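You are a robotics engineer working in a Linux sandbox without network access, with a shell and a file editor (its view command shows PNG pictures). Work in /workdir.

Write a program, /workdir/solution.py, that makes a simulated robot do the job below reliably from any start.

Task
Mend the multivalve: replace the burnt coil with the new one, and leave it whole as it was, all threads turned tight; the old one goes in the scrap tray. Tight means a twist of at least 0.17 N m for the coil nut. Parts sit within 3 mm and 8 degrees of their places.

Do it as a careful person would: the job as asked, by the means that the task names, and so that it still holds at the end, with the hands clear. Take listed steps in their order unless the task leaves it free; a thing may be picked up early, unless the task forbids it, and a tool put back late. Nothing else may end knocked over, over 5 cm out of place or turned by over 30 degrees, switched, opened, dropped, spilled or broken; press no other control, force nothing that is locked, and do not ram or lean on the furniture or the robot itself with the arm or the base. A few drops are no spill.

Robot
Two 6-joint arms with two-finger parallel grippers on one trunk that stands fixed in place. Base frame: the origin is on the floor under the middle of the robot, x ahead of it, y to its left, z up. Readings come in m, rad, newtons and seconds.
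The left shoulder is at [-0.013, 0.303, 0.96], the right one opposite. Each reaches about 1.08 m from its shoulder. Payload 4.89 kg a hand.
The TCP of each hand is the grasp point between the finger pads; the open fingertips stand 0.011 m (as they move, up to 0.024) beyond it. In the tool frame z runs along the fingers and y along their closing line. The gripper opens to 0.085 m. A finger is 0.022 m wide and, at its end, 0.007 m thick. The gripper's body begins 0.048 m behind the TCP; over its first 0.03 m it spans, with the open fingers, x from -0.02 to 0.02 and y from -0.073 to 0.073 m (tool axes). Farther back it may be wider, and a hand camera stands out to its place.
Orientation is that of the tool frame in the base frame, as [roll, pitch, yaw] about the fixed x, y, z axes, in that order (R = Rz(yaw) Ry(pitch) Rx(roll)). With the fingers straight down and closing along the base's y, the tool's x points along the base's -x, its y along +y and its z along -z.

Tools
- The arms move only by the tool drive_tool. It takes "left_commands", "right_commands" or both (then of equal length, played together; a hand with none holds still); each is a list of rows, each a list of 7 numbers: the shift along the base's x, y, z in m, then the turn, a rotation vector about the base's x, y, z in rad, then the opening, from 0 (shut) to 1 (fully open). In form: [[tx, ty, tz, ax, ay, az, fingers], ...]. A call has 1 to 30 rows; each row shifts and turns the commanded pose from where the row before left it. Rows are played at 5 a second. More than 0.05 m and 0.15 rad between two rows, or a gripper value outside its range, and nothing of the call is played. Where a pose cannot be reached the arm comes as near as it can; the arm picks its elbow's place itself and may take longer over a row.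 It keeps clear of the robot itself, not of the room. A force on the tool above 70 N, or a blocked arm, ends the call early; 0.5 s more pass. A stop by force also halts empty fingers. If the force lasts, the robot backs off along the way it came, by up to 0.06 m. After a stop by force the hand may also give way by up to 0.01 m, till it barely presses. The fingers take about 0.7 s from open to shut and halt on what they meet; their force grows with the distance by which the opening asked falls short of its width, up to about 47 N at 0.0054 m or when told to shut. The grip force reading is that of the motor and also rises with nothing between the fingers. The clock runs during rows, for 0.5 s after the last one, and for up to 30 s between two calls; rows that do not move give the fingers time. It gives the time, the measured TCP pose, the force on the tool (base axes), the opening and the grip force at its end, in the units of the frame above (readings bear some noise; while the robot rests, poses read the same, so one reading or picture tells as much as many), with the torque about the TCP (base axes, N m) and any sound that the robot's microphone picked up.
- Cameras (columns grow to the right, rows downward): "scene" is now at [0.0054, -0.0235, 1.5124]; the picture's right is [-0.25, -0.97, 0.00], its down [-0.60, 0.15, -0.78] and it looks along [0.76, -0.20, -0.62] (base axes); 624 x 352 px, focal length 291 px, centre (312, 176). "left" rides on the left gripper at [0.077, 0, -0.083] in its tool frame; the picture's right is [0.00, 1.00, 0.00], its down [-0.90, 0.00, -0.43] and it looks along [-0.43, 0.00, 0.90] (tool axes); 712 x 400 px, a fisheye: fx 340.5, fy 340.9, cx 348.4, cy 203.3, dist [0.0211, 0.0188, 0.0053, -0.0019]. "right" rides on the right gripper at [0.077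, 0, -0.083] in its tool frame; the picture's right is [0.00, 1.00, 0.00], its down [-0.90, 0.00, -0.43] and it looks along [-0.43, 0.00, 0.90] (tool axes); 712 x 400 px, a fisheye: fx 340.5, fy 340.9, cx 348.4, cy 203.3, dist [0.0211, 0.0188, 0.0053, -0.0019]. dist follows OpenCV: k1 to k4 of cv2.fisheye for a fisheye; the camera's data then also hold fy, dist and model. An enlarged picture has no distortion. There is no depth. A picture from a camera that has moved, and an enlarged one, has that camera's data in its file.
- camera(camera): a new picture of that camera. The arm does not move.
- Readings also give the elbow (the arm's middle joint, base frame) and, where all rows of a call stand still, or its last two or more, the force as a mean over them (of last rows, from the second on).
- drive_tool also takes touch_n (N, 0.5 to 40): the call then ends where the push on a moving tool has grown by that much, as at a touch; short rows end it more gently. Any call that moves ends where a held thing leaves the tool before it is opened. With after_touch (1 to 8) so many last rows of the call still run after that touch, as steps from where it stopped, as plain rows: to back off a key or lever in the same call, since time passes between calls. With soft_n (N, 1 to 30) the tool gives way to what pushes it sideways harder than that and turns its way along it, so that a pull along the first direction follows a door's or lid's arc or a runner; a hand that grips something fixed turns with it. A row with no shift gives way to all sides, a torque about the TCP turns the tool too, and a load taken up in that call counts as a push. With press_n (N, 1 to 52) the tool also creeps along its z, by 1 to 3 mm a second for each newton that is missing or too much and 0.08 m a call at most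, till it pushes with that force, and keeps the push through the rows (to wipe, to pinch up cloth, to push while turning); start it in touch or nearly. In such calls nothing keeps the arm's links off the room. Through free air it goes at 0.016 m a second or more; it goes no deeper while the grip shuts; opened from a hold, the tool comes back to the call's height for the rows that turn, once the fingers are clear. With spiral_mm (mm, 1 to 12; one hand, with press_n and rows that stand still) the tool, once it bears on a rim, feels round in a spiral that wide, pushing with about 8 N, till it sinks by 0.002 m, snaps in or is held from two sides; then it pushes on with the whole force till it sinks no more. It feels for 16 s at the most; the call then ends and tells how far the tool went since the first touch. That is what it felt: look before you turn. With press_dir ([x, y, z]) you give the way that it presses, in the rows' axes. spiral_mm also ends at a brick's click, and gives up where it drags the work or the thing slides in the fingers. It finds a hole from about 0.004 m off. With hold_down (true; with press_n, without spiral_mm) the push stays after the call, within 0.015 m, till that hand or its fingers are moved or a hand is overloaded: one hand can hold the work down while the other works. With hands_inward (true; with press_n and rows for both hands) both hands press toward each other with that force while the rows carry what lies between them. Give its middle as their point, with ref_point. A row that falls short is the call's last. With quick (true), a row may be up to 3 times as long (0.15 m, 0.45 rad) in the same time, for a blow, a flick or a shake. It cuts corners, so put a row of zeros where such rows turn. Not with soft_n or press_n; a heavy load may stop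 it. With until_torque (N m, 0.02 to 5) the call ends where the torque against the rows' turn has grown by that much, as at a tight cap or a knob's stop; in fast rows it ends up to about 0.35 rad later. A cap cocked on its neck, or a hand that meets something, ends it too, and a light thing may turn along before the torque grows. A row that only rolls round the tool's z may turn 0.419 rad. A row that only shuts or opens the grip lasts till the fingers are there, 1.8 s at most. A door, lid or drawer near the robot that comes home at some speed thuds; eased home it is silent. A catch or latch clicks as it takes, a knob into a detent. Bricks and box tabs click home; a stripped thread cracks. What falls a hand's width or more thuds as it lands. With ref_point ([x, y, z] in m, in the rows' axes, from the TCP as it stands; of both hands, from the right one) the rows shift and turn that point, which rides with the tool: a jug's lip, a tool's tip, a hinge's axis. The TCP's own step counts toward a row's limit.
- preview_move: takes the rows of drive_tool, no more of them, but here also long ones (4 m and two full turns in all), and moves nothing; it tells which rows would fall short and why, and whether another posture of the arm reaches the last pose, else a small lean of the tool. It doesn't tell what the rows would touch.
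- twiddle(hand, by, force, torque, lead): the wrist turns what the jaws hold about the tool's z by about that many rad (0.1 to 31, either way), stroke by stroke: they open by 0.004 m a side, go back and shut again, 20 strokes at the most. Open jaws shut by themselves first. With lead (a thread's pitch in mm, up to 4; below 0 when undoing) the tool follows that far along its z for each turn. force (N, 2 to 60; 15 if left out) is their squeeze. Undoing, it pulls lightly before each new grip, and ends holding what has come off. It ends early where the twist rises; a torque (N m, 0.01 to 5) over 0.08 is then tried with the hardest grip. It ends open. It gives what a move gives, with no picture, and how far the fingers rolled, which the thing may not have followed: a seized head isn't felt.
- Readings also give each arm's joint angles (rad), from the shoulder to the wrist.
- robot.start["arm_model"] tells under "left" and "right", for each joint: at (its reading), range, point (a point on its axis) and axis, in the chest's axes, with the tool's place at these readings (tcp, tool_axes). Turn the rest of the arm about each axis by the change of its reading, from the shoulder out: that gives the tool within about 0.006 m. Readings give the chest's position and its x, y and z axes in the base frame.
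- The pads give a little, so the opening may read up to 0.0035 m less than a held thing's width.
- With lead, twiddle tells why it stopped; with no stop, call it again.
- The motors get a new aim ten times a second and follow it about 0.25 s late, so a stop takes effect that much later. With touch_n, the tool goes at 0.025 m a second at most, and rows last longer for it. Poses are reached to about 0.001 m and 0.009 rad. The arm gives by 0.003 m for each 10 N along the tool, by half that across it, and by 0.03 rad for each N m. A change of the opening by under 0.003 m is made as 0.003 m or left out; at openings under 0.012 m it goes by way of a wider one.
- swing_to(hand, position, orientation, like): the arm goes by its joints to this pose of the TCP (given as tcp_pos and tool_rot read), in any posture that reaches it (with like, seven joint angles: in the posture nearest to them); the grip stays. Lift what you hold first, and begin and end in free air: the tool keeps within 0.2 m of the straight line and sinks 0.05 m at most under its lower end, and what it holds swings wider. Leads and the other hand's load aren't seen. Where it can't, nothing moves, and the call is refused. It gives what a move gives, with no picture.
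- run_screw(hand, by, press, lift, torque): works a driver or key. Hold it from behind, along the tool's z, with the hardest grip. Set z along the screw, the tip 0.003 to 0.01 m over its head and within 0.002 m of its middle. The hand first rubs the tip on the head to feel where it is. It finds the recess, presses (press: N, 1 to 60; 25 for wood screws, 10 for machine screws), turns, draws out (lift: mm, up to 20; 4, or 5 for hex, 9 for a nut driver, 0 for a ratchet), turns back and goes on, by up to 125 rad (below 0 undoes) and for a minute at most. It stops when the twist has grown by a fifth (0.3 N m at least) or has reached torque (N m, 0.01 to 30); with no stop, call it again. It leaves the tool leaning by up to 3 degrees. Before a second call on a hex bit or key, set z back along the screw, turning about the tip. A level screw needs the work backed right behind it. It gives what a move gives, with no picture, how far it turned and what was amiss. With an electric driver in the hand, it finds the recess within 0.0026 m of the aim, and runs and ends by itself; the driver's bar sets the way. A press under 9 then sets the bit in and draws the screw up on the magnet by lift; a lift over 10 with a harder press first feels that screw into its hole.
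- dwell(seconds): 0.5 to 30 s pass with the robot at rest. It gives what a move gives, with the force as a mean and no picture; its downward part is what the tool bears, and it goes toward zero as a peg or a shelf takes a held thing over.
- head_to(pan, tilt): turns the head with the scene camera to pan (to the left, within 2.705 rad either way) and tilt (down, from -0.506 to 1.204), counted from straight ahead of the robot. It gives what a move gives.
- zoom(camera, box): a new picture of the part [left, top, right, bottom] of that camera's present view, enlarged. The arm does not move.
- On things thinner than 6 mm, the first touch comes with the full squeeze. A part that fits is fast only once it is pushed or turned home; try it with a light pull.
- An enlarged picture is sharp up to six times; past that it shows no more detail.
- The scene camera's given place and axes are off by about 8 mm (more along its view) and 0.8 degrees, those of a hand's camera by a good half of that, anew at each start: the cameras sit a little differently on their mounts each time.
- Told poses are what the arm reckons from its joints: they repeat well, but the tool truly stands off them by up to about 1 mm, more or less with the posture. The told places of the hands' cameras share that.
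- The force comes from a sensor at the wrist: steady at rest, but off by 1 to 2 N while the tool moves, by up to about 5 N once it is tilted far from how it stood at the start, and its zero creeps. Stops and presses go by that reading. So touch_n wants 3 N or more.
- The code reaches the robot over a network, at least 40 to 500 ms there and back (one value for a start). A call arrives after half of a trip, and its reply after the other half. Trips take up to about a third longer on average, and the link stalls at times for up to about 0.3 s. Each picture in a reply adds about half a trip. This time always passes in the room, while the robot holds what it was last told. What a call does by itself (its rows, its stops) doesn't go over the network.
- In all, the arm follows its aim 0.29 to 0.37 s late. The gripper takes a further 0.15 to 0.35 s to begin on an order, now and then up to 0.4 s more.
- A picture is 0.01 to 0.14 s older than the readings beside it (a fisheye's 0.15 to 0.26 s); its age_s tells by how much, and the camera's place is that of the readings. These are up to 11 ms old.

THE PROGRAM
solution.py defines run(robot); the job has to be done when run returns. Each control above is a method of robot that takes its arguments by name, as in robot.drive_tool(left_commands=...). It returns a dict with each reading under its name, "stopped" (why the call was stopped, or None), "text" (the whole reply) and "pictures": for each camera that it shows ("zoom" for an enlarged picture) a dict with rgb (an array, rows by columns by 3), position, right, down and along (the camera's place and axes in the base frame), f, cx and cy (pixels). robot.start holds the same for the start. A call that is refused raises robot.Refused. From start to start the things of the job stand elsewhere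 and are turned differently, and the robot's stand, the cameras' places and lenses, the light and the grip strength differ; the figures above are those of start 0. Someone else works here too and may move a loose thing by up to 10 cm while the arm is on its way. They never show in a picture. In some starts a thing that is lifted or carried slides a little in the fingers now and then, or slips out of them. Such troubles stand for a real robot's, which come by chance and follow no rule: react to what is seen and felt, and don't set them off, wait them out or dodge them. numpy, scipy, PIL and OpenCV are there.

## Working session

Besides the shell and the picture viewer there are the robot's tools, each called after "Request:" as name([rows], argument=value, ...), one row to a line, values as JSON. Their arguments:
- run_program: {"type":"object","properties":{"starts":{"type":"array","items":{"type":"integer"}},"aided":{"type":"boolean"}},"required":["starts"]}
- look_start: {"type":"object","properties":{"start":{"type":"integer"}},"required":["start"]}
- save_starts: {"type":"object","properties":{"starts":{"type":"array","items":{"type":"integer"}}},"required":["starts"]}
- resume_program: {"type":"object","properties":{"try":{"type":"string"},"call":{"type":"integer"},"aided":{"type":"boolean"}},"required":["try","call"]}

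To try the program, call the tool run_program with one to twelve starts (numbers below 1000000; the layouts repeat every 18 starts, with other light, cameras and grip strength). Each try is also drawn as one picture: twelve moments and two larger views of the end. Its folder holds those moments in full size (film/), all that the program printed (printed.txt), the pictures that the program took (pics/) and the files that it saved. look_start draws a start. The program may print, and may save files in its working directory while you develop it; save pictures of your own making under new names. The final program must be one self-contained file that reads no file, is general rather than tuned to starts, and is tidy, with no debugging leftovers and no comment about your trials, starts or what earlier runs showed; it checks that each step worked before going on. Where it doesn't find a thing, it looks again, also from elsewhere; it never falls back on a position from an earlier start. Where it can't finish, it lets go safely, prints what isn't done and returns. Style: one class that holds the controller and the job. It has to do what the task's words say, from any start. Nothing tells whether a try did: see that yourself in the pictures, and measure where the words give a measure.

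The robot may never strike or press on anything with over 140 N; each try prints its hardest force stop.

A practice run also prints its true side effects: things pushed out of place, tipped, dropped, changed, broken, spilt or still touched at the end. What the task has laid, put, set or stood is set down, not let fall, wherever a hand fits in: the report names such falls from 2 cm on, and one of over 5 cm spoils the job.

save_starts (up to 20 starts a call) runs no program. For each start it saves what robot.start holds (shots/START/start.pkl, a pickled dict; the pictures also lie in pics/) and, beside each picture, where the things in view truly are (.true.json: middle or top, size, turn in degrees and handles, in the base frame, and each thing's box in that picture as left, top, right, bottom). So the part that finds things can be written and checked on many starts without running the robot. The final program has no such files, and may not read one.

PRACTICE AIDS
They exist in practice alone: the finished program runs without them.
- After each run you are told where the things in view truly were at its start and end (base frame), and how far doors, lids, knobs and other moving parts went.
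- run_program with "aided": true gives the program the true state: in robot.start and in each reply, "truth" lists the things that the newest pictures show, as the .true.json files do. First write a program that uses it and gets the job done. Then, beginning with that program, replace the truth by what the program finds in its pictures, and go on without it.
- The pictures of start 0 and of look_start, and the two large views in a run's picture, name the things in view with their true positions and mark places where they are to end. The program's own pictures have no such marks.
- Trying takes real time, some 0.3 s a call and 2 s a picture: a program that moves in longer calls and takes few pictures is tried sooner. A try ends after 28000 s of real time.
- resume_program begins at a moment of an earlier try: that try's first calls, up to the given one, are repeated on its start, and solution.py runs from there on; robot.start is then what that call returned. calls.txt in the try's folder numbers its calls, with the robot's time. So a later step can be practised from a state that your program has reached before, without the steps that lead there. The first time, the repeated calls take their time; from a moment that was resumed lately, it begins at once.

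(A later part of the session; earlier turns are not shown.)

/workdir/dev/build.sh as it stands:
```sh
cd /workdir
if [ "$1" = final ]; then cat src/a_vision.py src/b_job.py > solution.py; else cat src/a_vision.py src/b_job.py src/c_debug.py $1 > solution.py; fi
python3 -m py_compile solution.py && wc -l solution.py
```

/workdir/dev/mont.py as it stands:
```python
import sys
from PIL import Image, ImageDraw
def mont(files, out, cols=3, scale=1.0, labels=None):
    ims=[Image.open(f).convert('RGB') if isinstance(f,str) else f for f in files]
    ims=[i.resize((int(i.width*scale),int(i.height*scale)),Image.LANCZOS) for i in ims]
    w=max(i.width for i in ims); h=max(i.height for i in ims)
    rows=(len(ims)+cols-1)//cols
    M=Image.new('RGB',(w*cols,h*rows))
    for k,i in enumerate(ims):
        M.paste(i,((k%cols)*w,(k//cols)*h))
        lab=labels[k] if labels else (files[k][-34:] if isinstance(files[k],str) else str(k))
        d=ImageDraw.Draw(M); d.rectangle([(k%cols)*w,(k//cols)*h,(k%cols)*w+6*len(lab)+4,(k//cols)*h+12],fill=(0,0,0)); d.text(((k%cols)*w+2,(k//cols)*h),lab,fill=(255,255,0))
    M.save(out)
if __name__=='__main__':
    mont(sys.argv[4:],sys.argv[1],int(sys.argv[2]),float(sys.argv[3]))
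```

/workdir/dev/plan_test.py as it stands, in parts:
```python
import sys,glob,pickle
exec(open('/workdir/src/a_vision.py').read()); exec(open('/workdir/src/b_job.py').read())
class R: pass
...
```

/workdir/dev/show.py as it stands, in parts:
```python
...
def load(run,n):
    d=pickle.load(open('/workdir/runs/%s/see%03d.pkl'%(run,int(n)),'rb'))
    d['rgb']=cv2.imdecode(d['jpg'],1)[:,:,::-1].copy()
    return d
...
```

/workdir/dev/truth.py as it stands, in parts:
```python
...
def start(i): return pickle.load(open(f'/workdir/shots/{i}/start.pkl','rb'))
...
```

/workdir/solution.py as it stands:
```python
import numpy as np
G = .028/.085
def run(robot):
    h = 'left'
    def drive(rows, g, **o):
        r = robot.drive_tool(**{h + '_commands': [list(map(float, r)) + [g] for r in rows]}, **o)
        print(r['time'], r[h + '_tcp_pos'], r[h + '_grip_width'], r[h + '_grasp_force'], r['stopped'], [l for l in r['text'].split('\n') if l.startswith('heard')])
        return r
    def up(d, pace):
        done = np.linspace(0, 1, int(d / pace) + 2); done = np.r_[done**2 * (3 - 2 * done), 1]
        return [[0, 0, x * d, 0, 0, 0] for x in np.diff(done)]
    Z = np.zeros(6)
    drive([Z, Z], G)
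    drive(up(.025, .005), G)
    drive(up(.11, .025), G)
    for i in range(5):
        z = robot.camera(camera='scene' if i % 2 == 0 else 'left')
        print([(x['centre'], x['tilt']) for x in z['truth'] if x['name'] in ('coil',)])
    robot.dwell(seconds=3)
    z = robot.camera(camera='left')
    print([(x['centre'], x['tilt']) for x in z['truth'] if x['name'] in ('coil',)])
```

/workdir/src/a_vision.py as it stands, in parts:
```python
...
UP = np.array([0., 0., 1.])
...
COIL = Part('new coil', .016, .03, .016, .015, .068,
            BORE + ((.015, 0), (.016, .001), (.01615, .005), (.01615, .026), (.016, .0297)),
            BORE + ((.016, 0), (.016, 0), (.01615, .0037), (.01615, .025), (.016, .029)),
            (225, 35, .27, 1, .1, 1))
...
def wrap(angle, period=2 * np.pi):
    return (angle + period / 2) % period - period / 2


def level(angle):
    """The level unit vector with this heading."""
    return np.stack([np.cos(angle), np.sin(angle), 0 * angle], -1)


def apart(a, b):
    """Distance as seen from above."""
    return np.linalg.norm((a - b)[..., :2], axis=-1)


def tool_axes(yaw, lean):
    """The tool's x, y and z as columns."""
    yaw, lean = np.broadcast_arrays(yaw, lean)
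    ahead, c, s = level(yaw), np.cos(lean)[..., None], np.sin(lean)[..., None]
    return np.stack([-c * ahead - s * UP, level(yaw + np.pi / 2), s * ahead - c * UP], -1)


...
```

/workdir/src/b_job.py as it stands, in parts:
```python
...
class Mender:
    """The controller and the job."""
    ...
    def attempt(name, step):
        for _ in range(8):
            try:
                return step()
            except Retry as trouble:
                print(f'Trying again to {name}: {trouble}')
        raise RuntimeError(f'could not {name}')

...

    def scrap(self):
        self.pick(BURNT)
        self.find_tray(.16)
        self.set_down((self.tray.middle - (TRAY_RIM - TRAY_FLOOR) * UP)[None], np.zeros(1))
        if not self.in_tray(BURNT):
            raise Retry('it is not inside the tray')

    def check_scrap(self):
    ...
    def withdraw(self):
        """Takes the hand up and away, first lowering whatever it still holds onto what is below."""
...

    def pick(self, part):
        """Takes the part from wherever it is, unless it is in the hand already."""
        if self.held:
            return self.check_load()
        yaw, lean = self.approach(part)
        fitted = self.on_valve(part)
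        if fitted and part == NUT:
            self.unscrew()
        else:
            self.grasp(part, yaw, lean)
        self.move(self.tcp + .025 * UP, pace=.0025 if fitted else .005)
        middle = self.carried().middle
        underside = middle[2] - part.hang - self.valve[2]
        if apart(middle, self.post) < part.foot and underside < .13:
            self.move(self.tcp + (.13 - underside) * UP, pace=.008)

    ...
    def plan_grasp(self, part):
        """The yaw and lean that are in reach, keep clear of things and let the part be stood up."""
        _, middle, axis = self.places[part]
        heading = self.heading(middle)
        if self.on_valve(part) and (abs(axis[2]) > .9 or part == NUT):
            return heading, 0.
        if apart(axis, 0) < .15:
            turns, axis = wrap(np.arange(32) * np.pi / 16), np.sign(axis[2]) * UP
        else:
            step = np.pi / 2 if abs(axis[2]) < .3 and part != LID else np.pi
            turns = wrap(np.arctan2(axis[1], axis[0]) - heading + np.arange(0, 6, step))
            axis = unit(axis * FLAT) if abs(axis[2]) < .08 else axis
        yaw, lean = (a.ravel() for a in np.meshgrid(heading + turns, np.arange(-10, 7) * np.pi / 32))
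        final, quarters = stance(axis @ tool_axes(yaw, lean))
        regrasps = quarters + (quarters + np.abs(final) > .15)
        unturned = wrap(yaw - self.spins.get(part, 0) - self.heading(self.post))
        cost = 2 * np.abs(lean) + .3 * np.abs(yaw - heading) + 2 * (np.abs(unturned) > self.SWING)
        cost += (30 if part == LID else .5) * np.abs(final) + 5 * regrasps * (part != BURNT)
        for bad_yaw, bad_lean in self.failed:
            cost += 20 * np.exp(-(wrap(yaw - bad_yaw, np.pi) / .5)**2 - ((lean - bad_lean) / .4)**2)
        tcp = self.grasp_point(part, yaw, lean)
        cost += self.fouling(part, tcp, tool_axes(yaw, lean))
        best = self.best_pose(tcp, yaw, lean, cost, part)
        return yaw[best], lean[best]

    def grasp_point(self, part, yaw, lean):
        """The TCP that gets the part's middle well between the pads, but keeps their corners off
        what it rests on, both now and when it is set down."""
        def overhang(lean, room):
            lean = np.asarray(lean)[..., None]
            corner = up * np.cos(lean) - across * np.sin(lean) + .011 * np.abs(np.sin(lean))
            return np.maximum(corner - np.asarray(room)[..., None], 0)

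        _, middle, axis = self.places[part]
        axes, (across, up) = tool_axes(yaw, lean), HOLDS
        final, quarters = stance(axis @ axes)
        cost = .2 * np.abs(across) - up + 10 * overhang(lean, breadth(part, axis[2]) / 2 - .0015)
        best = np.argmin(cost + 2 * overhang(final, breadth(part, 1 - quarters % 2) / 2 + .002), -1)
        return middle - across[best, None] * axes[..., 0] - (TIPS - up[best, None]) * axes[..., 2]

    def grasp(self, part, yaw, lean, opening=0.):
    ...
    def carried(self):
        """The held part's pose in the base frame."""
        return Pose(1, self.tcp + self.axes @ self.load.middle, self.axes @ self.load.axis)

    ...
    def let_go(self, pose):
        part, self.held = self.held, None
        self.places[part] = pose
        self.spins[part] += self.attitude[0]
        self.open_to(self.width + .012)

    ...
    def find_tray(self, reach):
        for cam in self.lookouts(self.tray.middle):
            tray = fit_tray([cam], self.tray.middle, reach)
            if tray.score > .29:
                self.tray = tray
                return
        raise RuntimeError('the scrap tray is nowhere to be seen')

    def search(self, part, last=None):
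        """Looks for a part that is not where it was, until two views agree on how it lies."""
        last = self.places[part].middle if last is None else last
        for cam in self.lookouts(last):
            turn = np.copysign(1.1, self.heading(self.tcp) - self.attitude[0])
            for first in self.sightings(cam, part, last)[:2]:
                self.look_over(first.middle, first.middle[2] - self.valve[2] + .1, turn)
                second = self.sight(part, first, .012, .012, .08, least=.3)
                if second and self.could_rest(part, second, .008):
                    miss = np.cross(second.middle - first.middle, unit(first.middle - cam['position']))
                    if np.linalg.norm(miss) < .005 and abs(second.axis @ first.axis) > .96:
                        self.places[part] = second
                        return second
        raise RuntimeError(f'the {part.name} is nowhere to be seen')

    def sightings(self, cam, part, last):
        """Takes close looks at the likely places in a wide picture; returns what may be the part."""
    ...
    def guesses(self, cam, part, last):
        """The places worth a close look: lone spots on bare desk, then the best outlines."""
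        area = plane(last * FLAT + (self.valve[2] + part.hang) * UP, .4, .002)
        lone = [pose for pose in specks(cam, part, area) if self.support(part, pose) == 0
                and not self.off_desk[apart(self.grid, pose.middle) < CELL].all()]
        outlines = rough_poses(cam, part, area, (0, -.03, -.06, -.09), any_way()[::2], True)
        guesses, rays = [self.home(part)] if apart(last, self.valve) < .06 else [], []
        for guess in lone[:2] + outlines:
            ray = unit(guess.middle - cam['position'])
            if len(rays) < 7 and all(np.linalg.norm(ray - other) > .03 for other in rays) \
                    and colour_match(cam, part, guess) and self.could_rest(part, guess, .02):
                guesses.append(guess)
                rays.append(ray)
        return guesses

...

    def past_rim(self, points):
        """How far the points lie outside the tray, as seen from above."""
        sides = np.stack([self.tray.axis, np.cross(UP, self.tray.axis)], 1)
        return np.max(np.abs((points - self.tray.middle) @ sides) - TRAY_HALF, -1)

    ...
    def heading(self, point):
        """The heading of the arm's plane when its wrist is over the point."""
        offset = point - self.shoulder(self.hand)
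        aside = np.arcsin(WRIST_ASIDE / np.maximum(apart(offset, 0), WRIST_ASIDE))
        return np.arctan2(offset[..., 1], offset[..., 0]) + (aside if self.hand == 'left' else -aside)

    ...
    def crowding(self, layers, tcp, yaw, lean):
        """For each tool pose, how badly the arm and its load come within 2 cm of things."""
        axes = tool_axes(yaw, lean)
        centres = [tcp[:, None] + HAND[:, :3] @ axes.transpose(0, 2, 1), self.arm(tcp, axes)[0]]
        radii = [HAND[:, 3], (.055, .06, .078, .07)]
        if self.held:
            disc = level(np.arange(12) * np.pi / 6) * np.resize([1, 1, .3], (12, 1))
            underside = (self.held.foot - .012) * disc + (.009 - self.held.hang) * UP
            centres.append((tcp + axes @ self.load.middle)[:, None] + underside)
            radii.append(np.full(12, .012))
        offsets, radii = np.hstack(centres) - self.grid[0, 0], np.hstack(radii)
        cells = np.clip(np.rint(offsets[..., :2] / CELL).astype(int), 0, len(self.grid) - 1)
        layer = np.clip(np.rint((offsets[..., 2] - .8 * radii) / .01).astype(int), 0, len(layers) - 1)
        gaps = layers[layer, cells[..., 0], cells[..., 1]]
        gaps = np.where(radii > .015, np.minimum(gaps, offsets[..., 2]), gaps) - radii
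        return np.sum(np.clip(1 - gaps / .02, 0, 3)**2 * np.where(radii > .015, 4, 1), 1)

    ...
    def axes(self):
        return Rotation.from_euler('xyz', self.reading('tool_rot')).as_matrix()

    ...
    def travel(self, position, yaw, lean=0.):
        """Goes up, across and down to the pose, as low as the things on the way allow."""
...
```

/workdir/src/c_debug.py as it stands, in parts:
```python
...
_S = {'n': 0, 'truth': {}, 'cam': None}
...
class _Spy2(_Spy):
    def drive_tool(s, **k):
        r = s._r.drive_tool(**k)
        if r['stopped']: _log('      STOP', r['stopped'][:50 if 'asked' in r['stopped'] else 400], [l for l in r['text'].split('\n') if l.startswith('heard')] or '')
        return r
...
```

```bash
cd /workdir && cat > dev/e10.py <<'EOF'
import numpy as np, os
def run(robot):
    h = 'left'
    rnd = np.random.default_rng(int.from_bytes(os.urandom(4), 'little'))
    G = GRIP; a = rnd.uniform(-.4, .4)
    def drive(rows, g, **o):
        return robot.drive_tool(**{h + '_commands': [list(map(float, r)) + [g] for r in rows]}, **o)
    def up(d, pace):
        done = np.linspace(0, 1, int(d / pace) + 2); done = np.r_[done**2 * (3 - 2 * done), 1]
        return [[0, 0, x * d, 0, 0, 0] for x in np.diff(done)]
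    Z = np.zeros(6)
    drive([[0, 0, 0, 0, 0, a / 3]] * 3 + [Z], .044 / .085)
    r = drive([Z, Z], G); w, g = r[h + '_grip_width'], r[h + '_grasp_force']
    r = drive(up(.025, .005), G)
    if not r['stopped']: r = drive(up(.11, .025), G)
    out = []
    for k in range(2):
        z = robot.camera(camera='left')
        out.append([(np.round(np.subtract(x['centre'], (.656, .214, .783)), 3).tolist(), x['tilt']) for x in z['truth'] if x['name'] == 'coil'])
        robot.dwell(seconds=3)
    print('grip', round(G, 2), 'yaw %.2f' % a, w, g, (r['stopped'] or '')[:18], r[h + '_tcp_pos'][2], out)
EOF
sed 's/GRIP/0./' dev/e10.py > solution.py
```

```text
(no output)
```

Request:
resume_program(try="033_start125", call=214, aided=true)

```text
start 125: the program ran to its end; ended at 397 s after 8 calls; force stops 0; side effects: mv coil is still touched; picture: runs/037_start125/film.png
truly, at the start (base frame, m): coil middle [0.656, 0.215, 0.783], turned 178.0 degrees; sealing collar middle [0.708, 0.347, 0.87], turned -52.0 degrees; coil nut middle [0.708, 0.347, 0.881], turned -52.0 degrees; housing lid middle [0.719, 0.334, 0.87], turned -52.0 degrees; burnt coil middle [0.708, 0.347, 0.851], turned -52.0 degrees; scrap top [0.671, 0.539, 0.772], turned -49.0 degrees; next turn key middle [0.435, 0.596, 0.795], slid to -0.0 (shut 0.0, open 0.003); bulb kit box middle [0.566, 0.736, 0.813], turned -138.0 degrees; back turn key middle [0.406, 0.632, 0.795], slid to -0.0 (shut 0.0, open 0.003); turn call box middle [0.423, 0.61, 0.78], turned -52.0 degrees; duster middle [0.548, 0.422, 0.779], its own corners [[0.549, 0.488, 0.771], [0.539, 0.484, 0.776], [0.521, 0.488, 0.777], [0.546, 0.489, 0.789]], 29% lying open; scrap tray middle [0.671, 0.539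, 0.78], turned -49.0 degrees; oil filter box middle [0.477, 0.832, 0.818], turned -58.0 degrees; till cash key middle [0.682, 0.808, 0.821], slid to -0.0 (shut 0.0, open 0.003); multivalve middle [0.719, 0.334, 0.825], turned -52.0 degrees; till total key middle [0.72, 0.838, 0.821], slid to -0.0 (shut 0.0, open 0.003)
truly, at the end (base frame, m): coil middle [0.656, 0.215, 0.918], turned 178.0 degrees; sealing collar middle [0.854, 0.394, 0.772], turned -49.0 degrees; coil nut middle [0.794, 0.454, 0.774], turned 3.0 degrees; housing lid middle [0.929, 0.274, 0.808], turned -57.0 degrees; burnt coil middle [0.671, 0.538, 0.787], turned -38.0 degrees; scrap top [0.671, 0.539, 0.772], turned -49.0 degrees; multivalve middle [0.719, 0.334, 0.825], turned -52.0 degrees; duster middle [0.548, 0.422, 0.779], its own corners [[0.549, 0.488, 0.771], [0.539, 0.484, 0.776], [0.521, 0.488, 0.777], [0.546, 0.489, 0.789]], 29% lying open; scrap tray middle [0.671, 0.539, 0.78], turned -49.0 degrees; quotation sheet middle [1.043, 0.055, 1.0], its own corners [[1.014, 0.234, 1.0], [0.864, 0.087, 1.0], [1.072, -0.125, 1.0], [1.221, 0.022, 1.0]], 100% lying open
truly, parts that move: next turn key slides from 0 (shut) to 3 (open) mm: -0 at the start, -0 to -0 on the way, -0 at the end; back turn key slides from 0 (shut) to 3 (open) mm: -0 at the start, -0 to -0 on the way, -0 at the end; till cash key slides from 0 (shut) to 3 (open) mm: -0 at the start, -0 to -0 on the way, -0 at the end; till total key slides from 0 (shut) to 3 (open) mm: -0 at the start, -0 to -0 on the way, -0 at the end
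grip 0.0 yaw 0.29 0.0317 34.8  0.9381 [[([0.0, 0.001, 0.135], 0)], [([0.0, 0.001, 0.135], 0)]]
```

Request:
resume_program(try="033_start125", call=214, aided=true)

```text
start 125: the program ran to its end; ended at 397 s after 8 calls; force stops 0; side effects: none; picture: runs/038_start125/film.png
truly, at the start (base frame, m): coil middle [0.656, 0.215, 0.783], turned 178.0 degrees; sealing collar middle [0.708, 0.347, 0.87], turned -52.0 degrees; coil nut middle [0.708, 0.347, 0.881], turned -52.0 degrees; housing lid middle [0.719, 0.334, 0.87], turned -52.0 degrees; burnt coil middle [0.708, 0.347, 0.851], turned -52.0 degrees; scrap top [0.671, 0.539, 0.772], turned -49.0 degrees; next turn key middle [0.435, 0.596, 0.795], slid to -0.0 (shut 0.0, open 0.003); bulb kit box middle [0.566, 0.736, 0.813], turned -138.0 degrees; back turn key middle [0.406, 0.632, 0.795], slid to -0.0 (shut 0.0, open 0.003); turn call box middle [0.423, 0.61, 0.78], turned -52.0 degrees; duster middle [0.548, 0.422, 0.779], its own corners [[0.549, 0.488, 0.771], [0.539, 0.484, 0.776], [0.521, 0.488, 0.777], [0.546, 0.489, 0.789]], 29% lying open; scrap tray middle [0.671, 0.539, 0.78], turned -49.0 degrees; oil filter box middle [0.477, 0.832, 0.818], turned -58.0 degrees; till cash key middle [0.682, 0.808, 0.821], slid to -0.0 (shut 0.0, open 0.003); multivalve middle [0.719, 0.334, 0.825], turned -52.0 degrees; till total key middle [0.72, 0.838, 0.821], slid to -0.0 (shut 0.0, open 0.003)
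truly, at the end (base frame, m): coil middle [0.661, 0.216, 0.783], turned 180.0 degrees; sealing collar middle [0.854, 0.394, 0.772], turned -49.0 degrees; coil nut middle [0.794, 0.454, 0.774], turned 3.0 degrees; housing lid middle [0.929, 0.274, 0.808], turned -57.0 degrees; burnt coil middle [0.671, 0.538, 0.787], turned -38.0 degrees; scrap top [0.671, 0.539, 0.772], turned -49.0 degrees; multivalve middle [0.719, 0.334, 0.825], turned -52.0 degrees; duster middle [0.548, 0.422, 0.779], its own corners [[0.549, 0.488, 0.771], [0.539, 0.484, 0.776], [0.521, 0.488, 0.777], [0.546, 0.489, 0.789]], 29% lying open; scrap tray middle [0.671, 0.539, 0.78], turned -49.0 degrees; quotation sheet middle [1.043, 0.055, 1.0], its own corners [[1.014, 0.234, 1.0], [0.864, 0.087, 1.0], [1.072, -0.125, 1.0], [1.221, 0.022, 1.0]], 100% lying open
truly, parts that move: next turn key slides from 0 (shut) to 3 (open) mm: -0 at the start, -0 to -0 on the way, -0 at the end; back turn key slides from 0 (shut) to 3 (open) mm: -0 at the start, -0 to -0 on the way, -0 at the end; till cash key slides from 0 (shut) to 3 (open) mm: -0 at the start, -0 to -0 on the way, -0 at the end; till total key slides from 0 (shut) to 3 (open) mm: -0 at the start, -0 to -0 on the way, -0 at the end
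grip 0.0 yaw 0.10 0.0304 34.8 stopped in row 6 ( 0.938 [[([0.005, 0.002, 0.0], 0)], [([0.005, 0.002, 0.0], 0)]]
```

Request:
resume_program(try="033_start125", call=214, aided=true)

```text
start 125: the program ran to its end; ended at 397 s after 8 calls; force stops 0; side effects: mv coil is still touched; picture: runs/039_start125/film.png
truly, at the start (base frame, m): coil middle [0.656, 0.215, 0.783], turned 178.0 degrees; sealing collar middle [0.708, 0.347, 0.87], turned -52.0 degrees; coil nut middle [0.708, 0.347, 0.881], turned -52.0 degrees; housing lid middle [0.719, 0.334, 0.87], turned -52.0 degrees; burnt coil middle [0.708, 0.347, 0.851], turned -52.0 degrees; scrap top [0.671, 0.539, 0.772], turned -49.0 degrees; next turn key middle [0.435, 0.596, 0.795], slid to -0.0 (shut 0.0, open 0.003); bulb kit box middle [0.566, 0.736, 0.813], turned -138.0 degrees; back turn key middle [0.406, 0.632, 0.795], slid to -0.0 (shut 0.0, open 0.003); turn call box middle [0.423, 0.61, 0.78], turned -52.0 degrees; duster middle [0.548, 0.422, 0.779], its own corners [[0.549, 0.488, 0.771], [0.539, 0.484, 0.776], [0.521, 0.488, 0.777], [0.546, 0.489, 0.789]], 29% lying open; scrap tray middle [0.671, 0.539, 0.78], turned -49.0 degrees; oil filter box middle [0.477, 0.832, 0.818], turned -58.0 degrees; till cash key middle [0.682, 0.808, 0.821], slid to -0.0 (shut 0.0, open 0.003); multivalve middle [0.719, 0.334, 0.825], turned -52.0 degrees; till total key middle [0.72, 0.838, 0.821], slid to -0.0 (shut 0.0, open 0.003)
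truly, at the end (base frame, m): coil middle [0.656, 0.214, 0.918], turned 179.0 degrees; sealing collar middle [0.854, 0.394, 0.772], turned -49.0 degrees; coil nut middle [0.794, 0.454, 0.774], turned 3.0 degrees; housing lid middle [0.929, 0.274, 0.808], turned -57.0 degrees; burnt coil middle [0.671, 0.538, 0.787], turned -38.0 degrees; scrap top [0.671, 0.539, 0.772], turned -49.0 degrees; multivalve middle [0.719, 0.334, 0.825], turned -52.0 degrees; duster middle [0.548, 0.422, 0.779], its own corners [[0.549, 0.488, 0.771], [0.539, 0.484, 0.776], [0.521, 0.488, 0.777], [0.546, 0.489, 0.789]], 29% lying open; scrap tray middle [0.671, 0.539, 0.78], turned -49.0 degrees; quotation sheet middle [1.043, 0.055, 1.0], its own corners [[1.014, 0.234, 1.0], [0.864, 0.087, 1.0], [1.072, -0.125, 1.0], [1.221, 0.022, 1.0]], 100% lying open
truly, parts that move: next turn key slides from 0 (shut) to 3 (open) mm: -0 at the start, -0 to -0 on the way, -0 at the end; back turn key slides from 0 (shut) to 3 (open) mm: -0 at the start, -0 to -0 on the way, -0 at the end; till cash key slides from 0 (shut) to 3 (open) mm: -0 at the start, -0 to -0 on the way, -0 at the end; till total key slides from 0 (shut) to 3 (open) mm: -0 at the start, -0 to -0 on the way, -0 at the end
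grip 0.0 yaw -0.38 0.0317 34.4  0.9379 [[([0.0, 0.0, 0.135], 0)], [([0.0, 0.0, 0.135], 0)]]
```

Request:
resume_program(try="033_start125", call=214, aided=true)

```text
start 125: the program ran to its end; ended at 397 s after 8 calls; force stops 0; side effects: mv coil is still touched; picture: runs/040_start125/film.png
truly, at the start (base frame, m): coil middle [0.656, 0.215, 0.783], turned 178.0 degrees; sealing collar middle [0.708, 0.347, 0.87], turned -52.0 degrees; coil nut middle [0.708, 0.347, 0.881], turned -52.0 degrees; housing lid middle [0.719, 0.334, 0.87], turned -52.0 degrees; burnt coil middle [0.708, 0.347, 0.851], turned -52.0 degrees; scrap top [0.671, 0.539, 0.772], turned -49.0 degrees; next turn key middle [0.435, 0.596, 0.795], slid to -0.0 (shut 0.0, open 0.003); bulb kit box middle [0.566, 0.736, 0.813], turned -138.0 degrees; back turn key middle [0.406, 0.632, 0.795], slid to -0.0 (shut 0.0, open 0.003); turn call box middle [0.423, 0.61, 0.78], turned -52.0 degrees; duster middle [0.548, 0.422, 0.779], its own corners [[0.549, 0.488, 0.771], [0.539, 0.484, 0.776], [0.521, 0.488, 0.777], [0.546, 0.489, 0.789]], 29% lying open; scrap tray middle [0.671, 0.539, 0.78], turned -49.0 degrees; oil filter box middle [0.477, 0.832, 0.818], turned -58.0 degrees; till cash key middle [0.682, 0.808, 0.821], slid to -0.0 (shut 0.0, open 0.003); multivalve middle [0.719, 0.334, 0.825], turned -52.0 degrees; till total key middle [0.72, 0.838, 0.821], slid to -0.0 (shut 0.0, open 0.003)
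truly, at the end (base frame, m): coil middle [0.656, 0.215, 0.918], turned 178.0 degrees; sealing collar middle [0.854, 0.394, 0.772], turned -49.0 degrees; coil nut middle [0.794, 0.454, 0.774], turned 3.0 degrees; housing lid middle [0.929, 0.274, 0.808], turned -57.0 degrees; burnt coil middle [0.671, 0.538, 0.787], turned -38.0 degrees; scrap top [0.671, 0.539, 0.772], turned -49.0 degrees; multivalve middle [0.719, 0.334, 0.825], turned -52.0 degrees; duster middle [0.548, 0.422, 0.779], its own corners [[0.549, 0.488, 0.771], [0.539, 0.484, 0.776], [0.521, 0.488, 0.777], [0.546, 0.489, 0.789]], 29% lying open; scrap tray middle [0.671, 0.539, 0.78], turned -49.0 degrees; quotation sheet middle [1.043, 0.055, 1.0], its own corners [[1.014, 0.234, 1.0], [0.864, 0.087, 1.0], [1.072, -0.125, 1.0], [1.221, 0.022, 1.0]], 100% lying open
truly, parts that move: next turn key slides from 0 (shut) to 3 (open) mm: -0 at the start, -0 to -0 on the way, -0 at the end; back turn key slides from 0 (shut) to 3 (open) mm: -0 at the start, -0 to -0 on the way, -0 at the end; till cash key slides from 0 (shut) to 3 (open) mm: -0 at the start, -0 to -0 on the way, -0 at the end; till total key slides from 0 (shut) to 3 (open) mm: -0 at the start, -0 to -0 on the way, -0 at the end
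grip 0.0 yaw 0.39 0.032 34.8  0.9381 [[([0.0, 0.001, 0.135], 0)], [([0.0, 0.001, 0.135], 0)]]
```

```bash
cd /workdir && sed 's/GRIP/.029\/.085/' dev/e10.py > solution.py
```

```text
(no output)
```

Request:
resume_program(try="033_start125", call=214, aided=true)

```text
start 125: the program ran to its end; ended at 397 s after 8 calls; force stops 0; side effects: mv coil is still touched; picture: runs/041_start125/film.png
truly, at the start (base frame, m): coil middle [0.656, 0.215, 0.783], turned 178.0 degrees; sealing collar middle [0.708, 0.347, 0.87], turned -52.0 degrees; coil nut middle [0.708, 0.347, 0.881], turned -52.0 degrees; housing lid middle [0.719, 0.334, 0.87], turned -52.0 degrees; burnt coil middle [0.708, 0.347, 0.851], turned -52.0 degrees; scrap top [0.671, 0.539, 0.772], turned -49.0 degrees; next turn key middle [0.435, 0.596, 0.795], slid to -0.0 (shut 0.0, open 0.003); bulb kit box middle [0.566, 0.736, 0.813], turned -138.0 degrees; back turn key middle [0.406, 0.632, 0.795], slid to -0.0 (shut 0.0, open 0.003); turn call box middle [0.423, 0.61, 0.78], turned -52.0 degrees; duster middle [0.548, 0.422, 0.779], its own corners [[0.549, 0.488, 0.771], [0.539, 0.484, 0.776], [0.521, 0.488, 0.777], [0.546, 0.489, 0.789]], 29% lying open; scrap tray middle [0.671, 0.539, 0.78], turned -49.0 degrees; oil filter box middle [0.477, 0.832, 0.818], turned -58.0 degrees; till cash key middle [0.682, 0.808, 0.821], slid to -0.0 (shut 0.0, open 0.003); multivalve middle [0.719, 0.334, 0.825], turned -52.0 degrees; till total key middle [0.72, 0.838, 0.821], slid to -0.0 (shut 0.0, open 0.003)
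truly, at the end (base frame, m): coil middle [0.657, 0.214, 0.918], turned 179.0 degrees; sealing collar middle [0.854, 0.394, 0.772], turned -49.0 degrees; coil nut middle [0.794, 0.454, 0.774], turned 3.0 degrees; housing lid middle [0.929, 0.274, 0.808], turned -57.0 degrees; burnt coil middle [0.671, 0.538, 0.787], turned -38.0 degrees; scrap top [0.671, 0.539, 0.772], turned -49.0 degrees; multivalve middle [0.719, 0.334, 0.825], turned -52.0 degrees; duster middle [0.548, 0.422, 0.779], its own corners [[0.549, 0.488, 0.771], [0.539, 0.484, 0.776], [0.521, 0.488, 0.777], [0.546, 0.489, 0.789]], 29% lying open; scrap tray middle [0.671, 0.539, 0.78], turned -49.0 degrees; quotation sheet middle [1.043, 0.055, 1.0], its own corners [[1.014, 0.234, 1.0], [0.864, 0.087, 1.0], [1.072, -0.125, 1.0], [1.221, 0.022, 1.0]], 100% lying open
truly, parts that move: next turn key slides from 0 (shut) to 3 (open) mm: -0 at the start, -0 to -0 on the way, -0 at the end; back turn key slides from 0 (shut) to 3 (open) mm: -0 at the start, -0 to -0 on the way, -0 at the end; till cash key slides from 0 (shut) to 3 (open) mm: -0 at the start, -0 to -0 on the way, -0 at the end; till total key slides from 0 (shut) to 3 (open) mm: -0 at the start, -0 to -0 on the way, -0 at the end
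grip 0.34 yaw 0.18 0.0314 17.0  0.9379 [[([0.001, 0.0, 0.135], 0)], [([0.001, 0.0, 0.135], 0)]]
```

Request:
resume_program(try="033_start125", call=214, aided=true)

```text
start 125: the program ran to its end; ended at 397 s after 8 calls; force stops 0; side effects: mv coil is still touched; picture: runs/042_start125/film.png
truly, at the start (base frame, m): coil middle [0.656, 0.215, 0.783], turned 178.0 degrees; sealing collar middle [0.708, 0.347, 0.87], turned -52.0 degrees; coil nut middle [0.708, 0.347, 0.881], turned -52.0 degrees; housing lid middle [0.719, 0.334, 0.87], turned -52.0 degrees; burnt coil middle [0.708, 0.347, 0.851], turned -52.0 degrees; scrap top [0.671, 0.539, 0.772], turned -49.0 degrees; next turn key middle [0.435, 0.596, 0.795], slid to -0.0 (shut 0.0, open 0.003); bulb kit box middle [0.566, 0.736, 0.813], turned -138.0 degrees; back turn key middle [0.406, 0.632, 0.795], slid to -0.0 (shut 0.0, open 0.003); turn call box middle [0.423, 0.61, 0.78], turned -52.0 degrees; duster middle [0.548, 0.422, 0.779], its own corners [[0.549, 0.488, 0.771], [0.539, 0.484, 0.776], [0.521, 0.488, 0.777], [0.546, 0.489, 0.789]], 29% lying open; scrap tray middle [0.671, 0.539, 0.78], turned -49.0 degrees; oil filter box middle [0.477, 0.832, 0.818], turned -58.0 degrees; till cash key middle [0.682, 0.808, 0.821], slid to -0.0 (shut 0.0, open 0.003); multivalve middle [0.719, 0.334, 0.825], turned -52.0 degrees; till total key middle [0.72, 0.838, 0.821], slid to -0.0 (shut 0.0, open 0.003)
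truly, at the end (base frame, m): coil middle [0.656, 0.215, 0.918], turned 178.0 degrees; sealing collar middle [0.854, 0.394, 0.772], turned -49.0 degrees; coil nut middle [0.794, 0.454, 0.774], turned 3.0 degrees; housing lid middle [0.929, 0.274, 0.808], turned -57.0 degrees; burnt coil middle [0.671, 0.538, 0.787], turned -38.0 degrees; scrap top [0.671, 0.539, 0.772], turned -49.0 degrees; multivalve middle [0.719, 0.334, 0.825], turned -52.0 degrees; duster middle [0.548, 0.422, 0.779], its own corners [[0.549, 0.488, 0.771], [0.539, 0.484, 0.776], [0.521, 0.488, 0.777], [0.546, 0.489, 0.789]], 29% lying open; scrap tray middle [0.671, 0.539, 0.78], turned -49.0 degrees; quotation sheet middle [1.043, 0.055, 1.0], its own corners [[1.014, 0.234, 1.0], [0.864, 0.087, 1.0], [1.072, -0.125, 1.0], [1.221, 0.022, 1.0]], 100% lying open
truly, parts that move: next turn key slides from 0 (shut) to 3 (open) mm: -0 at the start, -0 to -0 on the way, -0 at the end; back turn key slides from 0 (shut) to 3 (open) mm: -0 at the start, -0 to -0 on the way, -0 at the end; till cash key slides from 0 (shut) to 3 (open) mm: -0 at the start, -0 to -0 on the way, -0 at the end; till total key slides from 0 (shut) to 3 (open) mm: -0 at the start, -0 to -0 on the way, -0 at the end
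grip 0.34 yaw -0.27 0.032 17.0  0.9378 [[([0.0, 0.001, 0.135], 0)], [([0.0, 0.001, 0.135], 0)]]
```

Request:
resume_program(try="033_start125", call=214, aided=true)

```text
start 125: the program ran to its end; ended at 397 s after 8 calls; force stops 0; side effects: none; picture: runs/043_start125/film.png
truly, at the start (base frame, m): coil middle [0.656, 0.215, 0.783], turned 178.0 degrees; sealing collar middle [0.708, 0.347, 0.87], turned -52.0 degrees; coil nut middle [0.708, 0.347, 0.881], turned -52.0 degrees; housing lid middle [0.719, 0.334, 0.87], turned -52.0 degrees; burnt coil middle [0.708, 0.347, 0.851], turned -52.0 degrees; scrap top [0.671, 0.539, 0.772], turned -49.0 degrees; next turn key middle [0.435, 0.596, 0.795], slid to -0.0 (shut 0.0, open 0.003); bulb kit box middle [0.566, 0.736, 0.813], turned -138.0 degrees; back turn key middle [0.406, 0.632, 0.795], slid to -0.0 (shut 0.0, open 0.003); turn call box middle [0.423, 0.61, 0.78], turned -52.0 degrees; duster middle [0.548, 0.422, 0.779], its own corners [[0.549, 0.488, 0.771], [0.539, 0.484, 0.776], [0.521, 0.488, 0.777], [0.546, 0.489, 0.789]], 29% lying open; scrap tray middle [0.671, 0.539, 0.78], turned -49.0 degrees; oil filter box middle [0.477, 0.832, 0.818], turned -58.0 degrees; till cash key middle [0.682, 0.808, 0.821], slid to -0.0 (shut 0.0, open 0.003); multivalve middle [0.719, 0.334, 0.825], turned -52.0 degrees; till total key middle [0.72, 0.838, 0.821], slid to -0.0 (shut 0.0, open 0.003)
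truly, at the end (base frame, m): 
truly, parts that move: next turn key slides from 0 (shut) to 3 (open) mm: -0 at the start, -0 to -0 on the way, -0 at the end; back turn key slides from 0 (shut) to 3 (open) mm: -0 at the start, -0 to -0 on the way, -0 at the end; till cash key slides from 0 (shut) to 3 (open) mm: -0 at the start, -0 to -0 on the way, -0 at the end; till total key slides from 0 (shut) to 3 (open) mm: -0 at the start, -0 to -0 on the way, -0 at the end
grip 0.34 yaw 0.39 0.032 20.5 stopped in row 5 ( 0.9296 [[], []]
```

Request:
resume_program(try="033_start125", call=214, aided=true)

```text
start 125: the program ran to its end; ended at 397 s after 8 calls; force stops 0; side effects: mv coil is still touched; picture: runs/044_start125/film.png
truly, at the start (base frame, m): coil middle [0.656, 0.215, 0.783], turned 178.0 degrees; sealing collar middle [0.708, 0.347, 0.87], turned -52.0 degrees; coil nut middle [0.708, 0.347, 0.881], turned -52.0 degrees; housing lid middle [0.719, 0.334, 0.87], turned -52.0 degrees; burnt coil middle [0.708, 0.347, 0.851], turned -52.0 degrees; scrap top [0.671, 0.539, 0.772], turned -49.0 degrees; next turn key middle [0.435, 0.596, 0.795], slid to -0.0 (shut 0.0, open 0.003); bulb kit box middle [0.566, 0.736, 0.813], turned -138.0 degrees; back turn key middle [0.406, 0.632, 0.795], slid to -0.0 (shut 0.0, open 0.003); turn call box middle [0.423, 0.61, 0.78], turned -52.0 degrees; duster middle [0.548, 0.422, 0.779], its own corners [[0.549, 0.488, 0.771], [0.539, 0.484, 0.776], [0.521, 0.488, 0.777], [0.546, 0.489, 0.789]], 29% lying open; scrap tray middle [0.671, 0.539, 0.78], turned -49.0 degrees; oil filter box middle [0.477, 0.832, 0.818], turned -58.0 degrees; till cash key middle [0.682, 0.808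, 0.821], slid to -0.0 (shut 0.0, open 0.003); multivalve middle [0.719, 0.334, 0.825], turned -52.0 degrees; till total key middle [0.72, 0.838, 0.821], slid to -0.0 (shut 0.0, open 0.003)
truly, at the end (base frame, m): coil middle [0.656, 0.215, 0.918], turned 178.0 degrees; sealing collar middle [0.854, 0.394, 0.772], turned -49.0 degrees; coil nut middle [0.794, 0.454, 0.774], turned 3.0 degrees; housing lid middle [0.929, 0.274, 0.808], turned -57.0 degrees; burnt coil middle [0.671, 0.538, 0.787], turned -38.0 degrees; scrap top [0.671, 0.539, 0.772], turned -49.0 degrees; multivalve middle [0.719, 0.334, 0.825], turned -52.0 degrees; duster middle [0.548, 0.422, 0.779], its own corners [[0.549, 0.488, 0.771], [0.539, 0.484, 0.776], [0.521, 0.488, 0.777], [0.546, 0.489, 0.789]], 29% lying open; scrap tray middle [0.671, 0.539, 0.78], turned -49.0 degrees; quotation sheet middle [1.043, 0.055, 1.0], its own corners [[1.014, 0.234, 1.0], [0.864, 0.087, 1.0], [1.072, -0.125, 1.0], [1.221, 0.022, 1.0]], 100% lying open
truly, parts that move: next turn key slides from 0 (shut) to 3 (open) mm: -0 at the start, -0 to -0 on the way, -0 at the end; back turn key slides from 0 (shut) to 3 (open) mm: -0 at the start, -0 to -0 on the way, -0 at the end; till cash key slides from 0 (shut) to 3 (open) mm: -0 at the start, -0 to -0 on the way, -0 at the end; till total key slides from 0 (shut) to 3 (open) mm: -0 at the start, -0 to -0 on the way, -0 at the end
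grip 0.34 yaw 0.36 0.032 20.5  0.9381 [[([0.0, 0.001, 0.135], 0)], [([0.0, 0.001, 0.135], 0)]]
```

```bash
cd /workdir && ls runs/043_start125/pics | tail -8; cat runs/043_start125/calls.txt | tail -10; python3 dev/mont.py dev/a.png 2 0.9 $(ls runs/043_start125/pics/*.png | tail -2)
```

```text
257_left.json
257_left.png
259_left.json
259_left.png
213 381.3 s drive_tool
214 382.5 s drive_tool
215 384.0 s drive_tool
216 385.7 s drive_tool
217 387.8 s drive_tool
218 389.2 s drive_tool
219 389.3 s camera
220 393.0 s dwell
221 393.1 s camera
222 396.8 s dwell
```

View /workdir/dev/a.png

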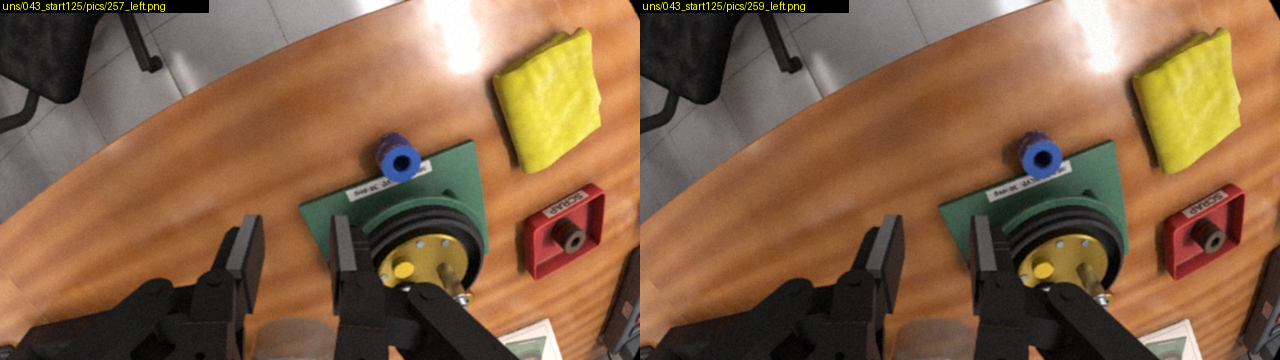

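```bash
cd /workdir && cp -r src old/src_final2 && python3 - <<'EOF'
p='src/b_job.py'; s=open(p).read()
def rep(a,b):
    global s
    assert s.count(a)==1,(s.count(a),a); s=s.replace(a,b)
rep('''    def scrap(self):
        self.pick(BURNT)
        self.find_tray(.16)
''','''    def scrap(self):
        """Sets the burnt coil down in the middle of the tray, also if it has fallen in."""
        fallen_in = not self.held and self.walled_in(BURNT)
        self.pick(BURNT)
        if not fallen_in:
            self.find_tray(.16)
''')
rep('''    def pick(self, part):
''','''    def walled_in(self, part):
        """Whether the part is in the tray and has to be taken by what stands above the rim."""
        return part.height > TRAY_RIM and self.past_rim(self.places[part].middle) < 0

    def pick(self, part):
''')
rep('''            return heading, 0.
        if apart(axis, 0) < .15:
''','''            return heading, 0.
        turn = np.arctan2(axis[1], axis[0]) - heading
        if self.walled_in(part):
            return heading + wrap(turn + (abs(axis[2]) < .3) * np.pi / 2, np.pi), 0.
        if apart(axis, 0) < .15:
''')
rep('''wrap(np.arctan2(axis[1], axis[0]) - heading + np.arange(0, 6, step))''','''wrap(turn + np.arange(0, 6, step))''')
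rep('''        tcp = self.grasp_point(part, yaw, lean)
        cost += self.fouling''','''        beside = middle + np.multiply.outer([-.24, -.16, -.08, .08, .16, .24], level(yaw + np.pi / 2))
        cost += .3 * self.off_desk[self.cells(beside)].sum(0)  # where it would tumble off a pad
        tcp = self.grasp_point(part, yaw, lean)
        cost += self.fouling''')
rep('''        return middle - across[best, None] * axes[..., 0] - (TIPS - up[best, None]) * axes[..., 2]
''','''        point = middle - across[best, None] * axes[..., 0] - (TIPS - up[best, None]) * axes[..., 2]
        if self.walled_in(part):
            point[2] = max(point[2], self.tray.middle[2] + .002 + TIPS)
        return point
''')
rep('''                        self.places[part] = second
                        return second
''','''                        self.places[part] = second
                        if self.past_rim(second.middle) < .05:
                            self.find_tray(.16)
                        return second
''')
rep('''    def past_rim(self, points):
''','''    def cells(self, points):
        """The desk map's indices under the points."""
        indices = np.rint((points - self.grid[0, 0])[..., :2] / CELL).astype(int)
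        return tuple(np.moveaxis(np.clip(indices, 0, len(self.grid) - 1), -1, 0))

    def past_rim(self, points):
''')
rep('''        offsets, radii = np.hstack(centres) - self.grid[0, 0], np.hstack(radii)
        cells = np.clip(np.rint(offsets[..., :2] / CELL).astype(int), 0, len(self.grid) - 1)
        layer = np.clip(np.rint((offsets[..., 2] - .8 * radii) / .01).astype(int), 0, len(layers) - 1)
        gaps = layers[layer, cells[..., 0], cells[..., 1]]
        gaps = np.where(radii > .015, np.minimum(gaps, offsets[..., 2]), gaps) - radii
''','''        centres, radii = np.hstack(centres), np.hstack(radii)
        heights = centres[..., 2] - self.valve[2]
        layer = np.clip(np.rint((heights - .8 * radii) / .01).astype(int), 0, len(layers) - 1)
        gaps = layers[(layer, *self.cells(centres))]
        gaps = np.where(radii > .015, np.minimum(gaps, heights), gaps) - radii
''')
rep('''                and not self.off_desk[apart(self.grid, pose.middle) < CELL].all()]''','''                and not self.off_desk[self.cells(pose.middle)]]''')
open(p,'w').write(s)
EOF
cat dev/x_drop.py
```

```text
class _Spy3(_Spy2):
    P, MAX = .25, 3
    ONLY = ('new coil', 'burnt coil')
    def drive_tool(s, **k):
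        m = _S.get('m'); key = m.hand + '_commands'; rows = np.array(k[key])
        rng = _S.setdefault('rng', np.random.default_rng(int(s._r.start['pictures']['scene']['rgb'][::9, ::9].sum())))
        shift = rows[:, :3].sum(0)
        if m.held and (not s.ONLY or m.held.name in s.ONLY) and np.linalg.norm(shift) > .03 and 'press_n' not in k and _S.get('drops', 0) < s.MAX and rng.random() < s.P * (2 if apart(shift, 0) > .03 else .4):
            _S['drops'] = _S.get('drops', 0) + 1
            n = rng.integers(0, max(len(rows) - 3, 1)); rows = rows[:n + 4]; rows[n:, 6] = (m.width + .008) / .085
            r = s._r.drive_tool(**dict(k, **{key: rows.tolist()})); heard = [l for l in r['text'].split('\n') if l.startswith('heard')]
            s._r.dwell(seconds=.5)
            r = s._r.drive_tool(**{key: [[0] * 7] * 2})
            _log('  DROP', m.held.name, 'at', _f(np.array(r[m.hand + '_tcp_pos']) - m.valve), heard)
            return dict(r, stopped='left the tool')
        return _Spy2.drive_tool(s, **k)
def run(robot):
    Mender(_Spy3(robot)).run()
```

```bash
cd /workdir && cat > dev/x_tray.py <<'EOF'
BURNT = COIL
def run(robot):
    m = Mender(_Spy2(robot))
    rng = np.random.default_rng(int(robot.start['pictures']['scene']['rgb'][::9, ::9].sum()))
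    m.attempt('survey', m.survey)
    m.post = m.valve + (.017, 0, 0)
    for k in range(4):
        def drop():
            m.pick(COIL)
            sides = np.stack([m.tray.axis, np.cross(UP, m.tray.axis)])
            spot = m.tray.middle + (rng.choice([-1, 1], 2) * (.03, .02)) @ sides + rng.uniform(.025, .05) * UP
            yaw, lean = m.heading(spot) + rng.uniform(-.8, .8), rng.choice([0, -.8, -.8, .6])
            m.travel(spot - tool_axes(yaw, lean) @ m.load.middle, yaw, lean)
            m.let_go(m.carried()); robot.dwell(seconds=1)
            m.search(COIL)
        m.attempt('drop', drop)
        p = m.places[COIL]; t = _S['all']['coil']
        print('dropped: rim %.3f tilt %s' % (m.past_rim(p.middle), t['tilt']), end=' -> ')
        m.attempt('scrap', m.scrap)
        p = m.places[COIL]; t = _S['all']['coil']
        print('rim %.3f tilt %s' % (m.past_rim(p.middle), t['tilt']))
    m.withdraw()
EOF
sh dev/build.sh dev/x_tray.py
```

```text
1362 solution.py
```

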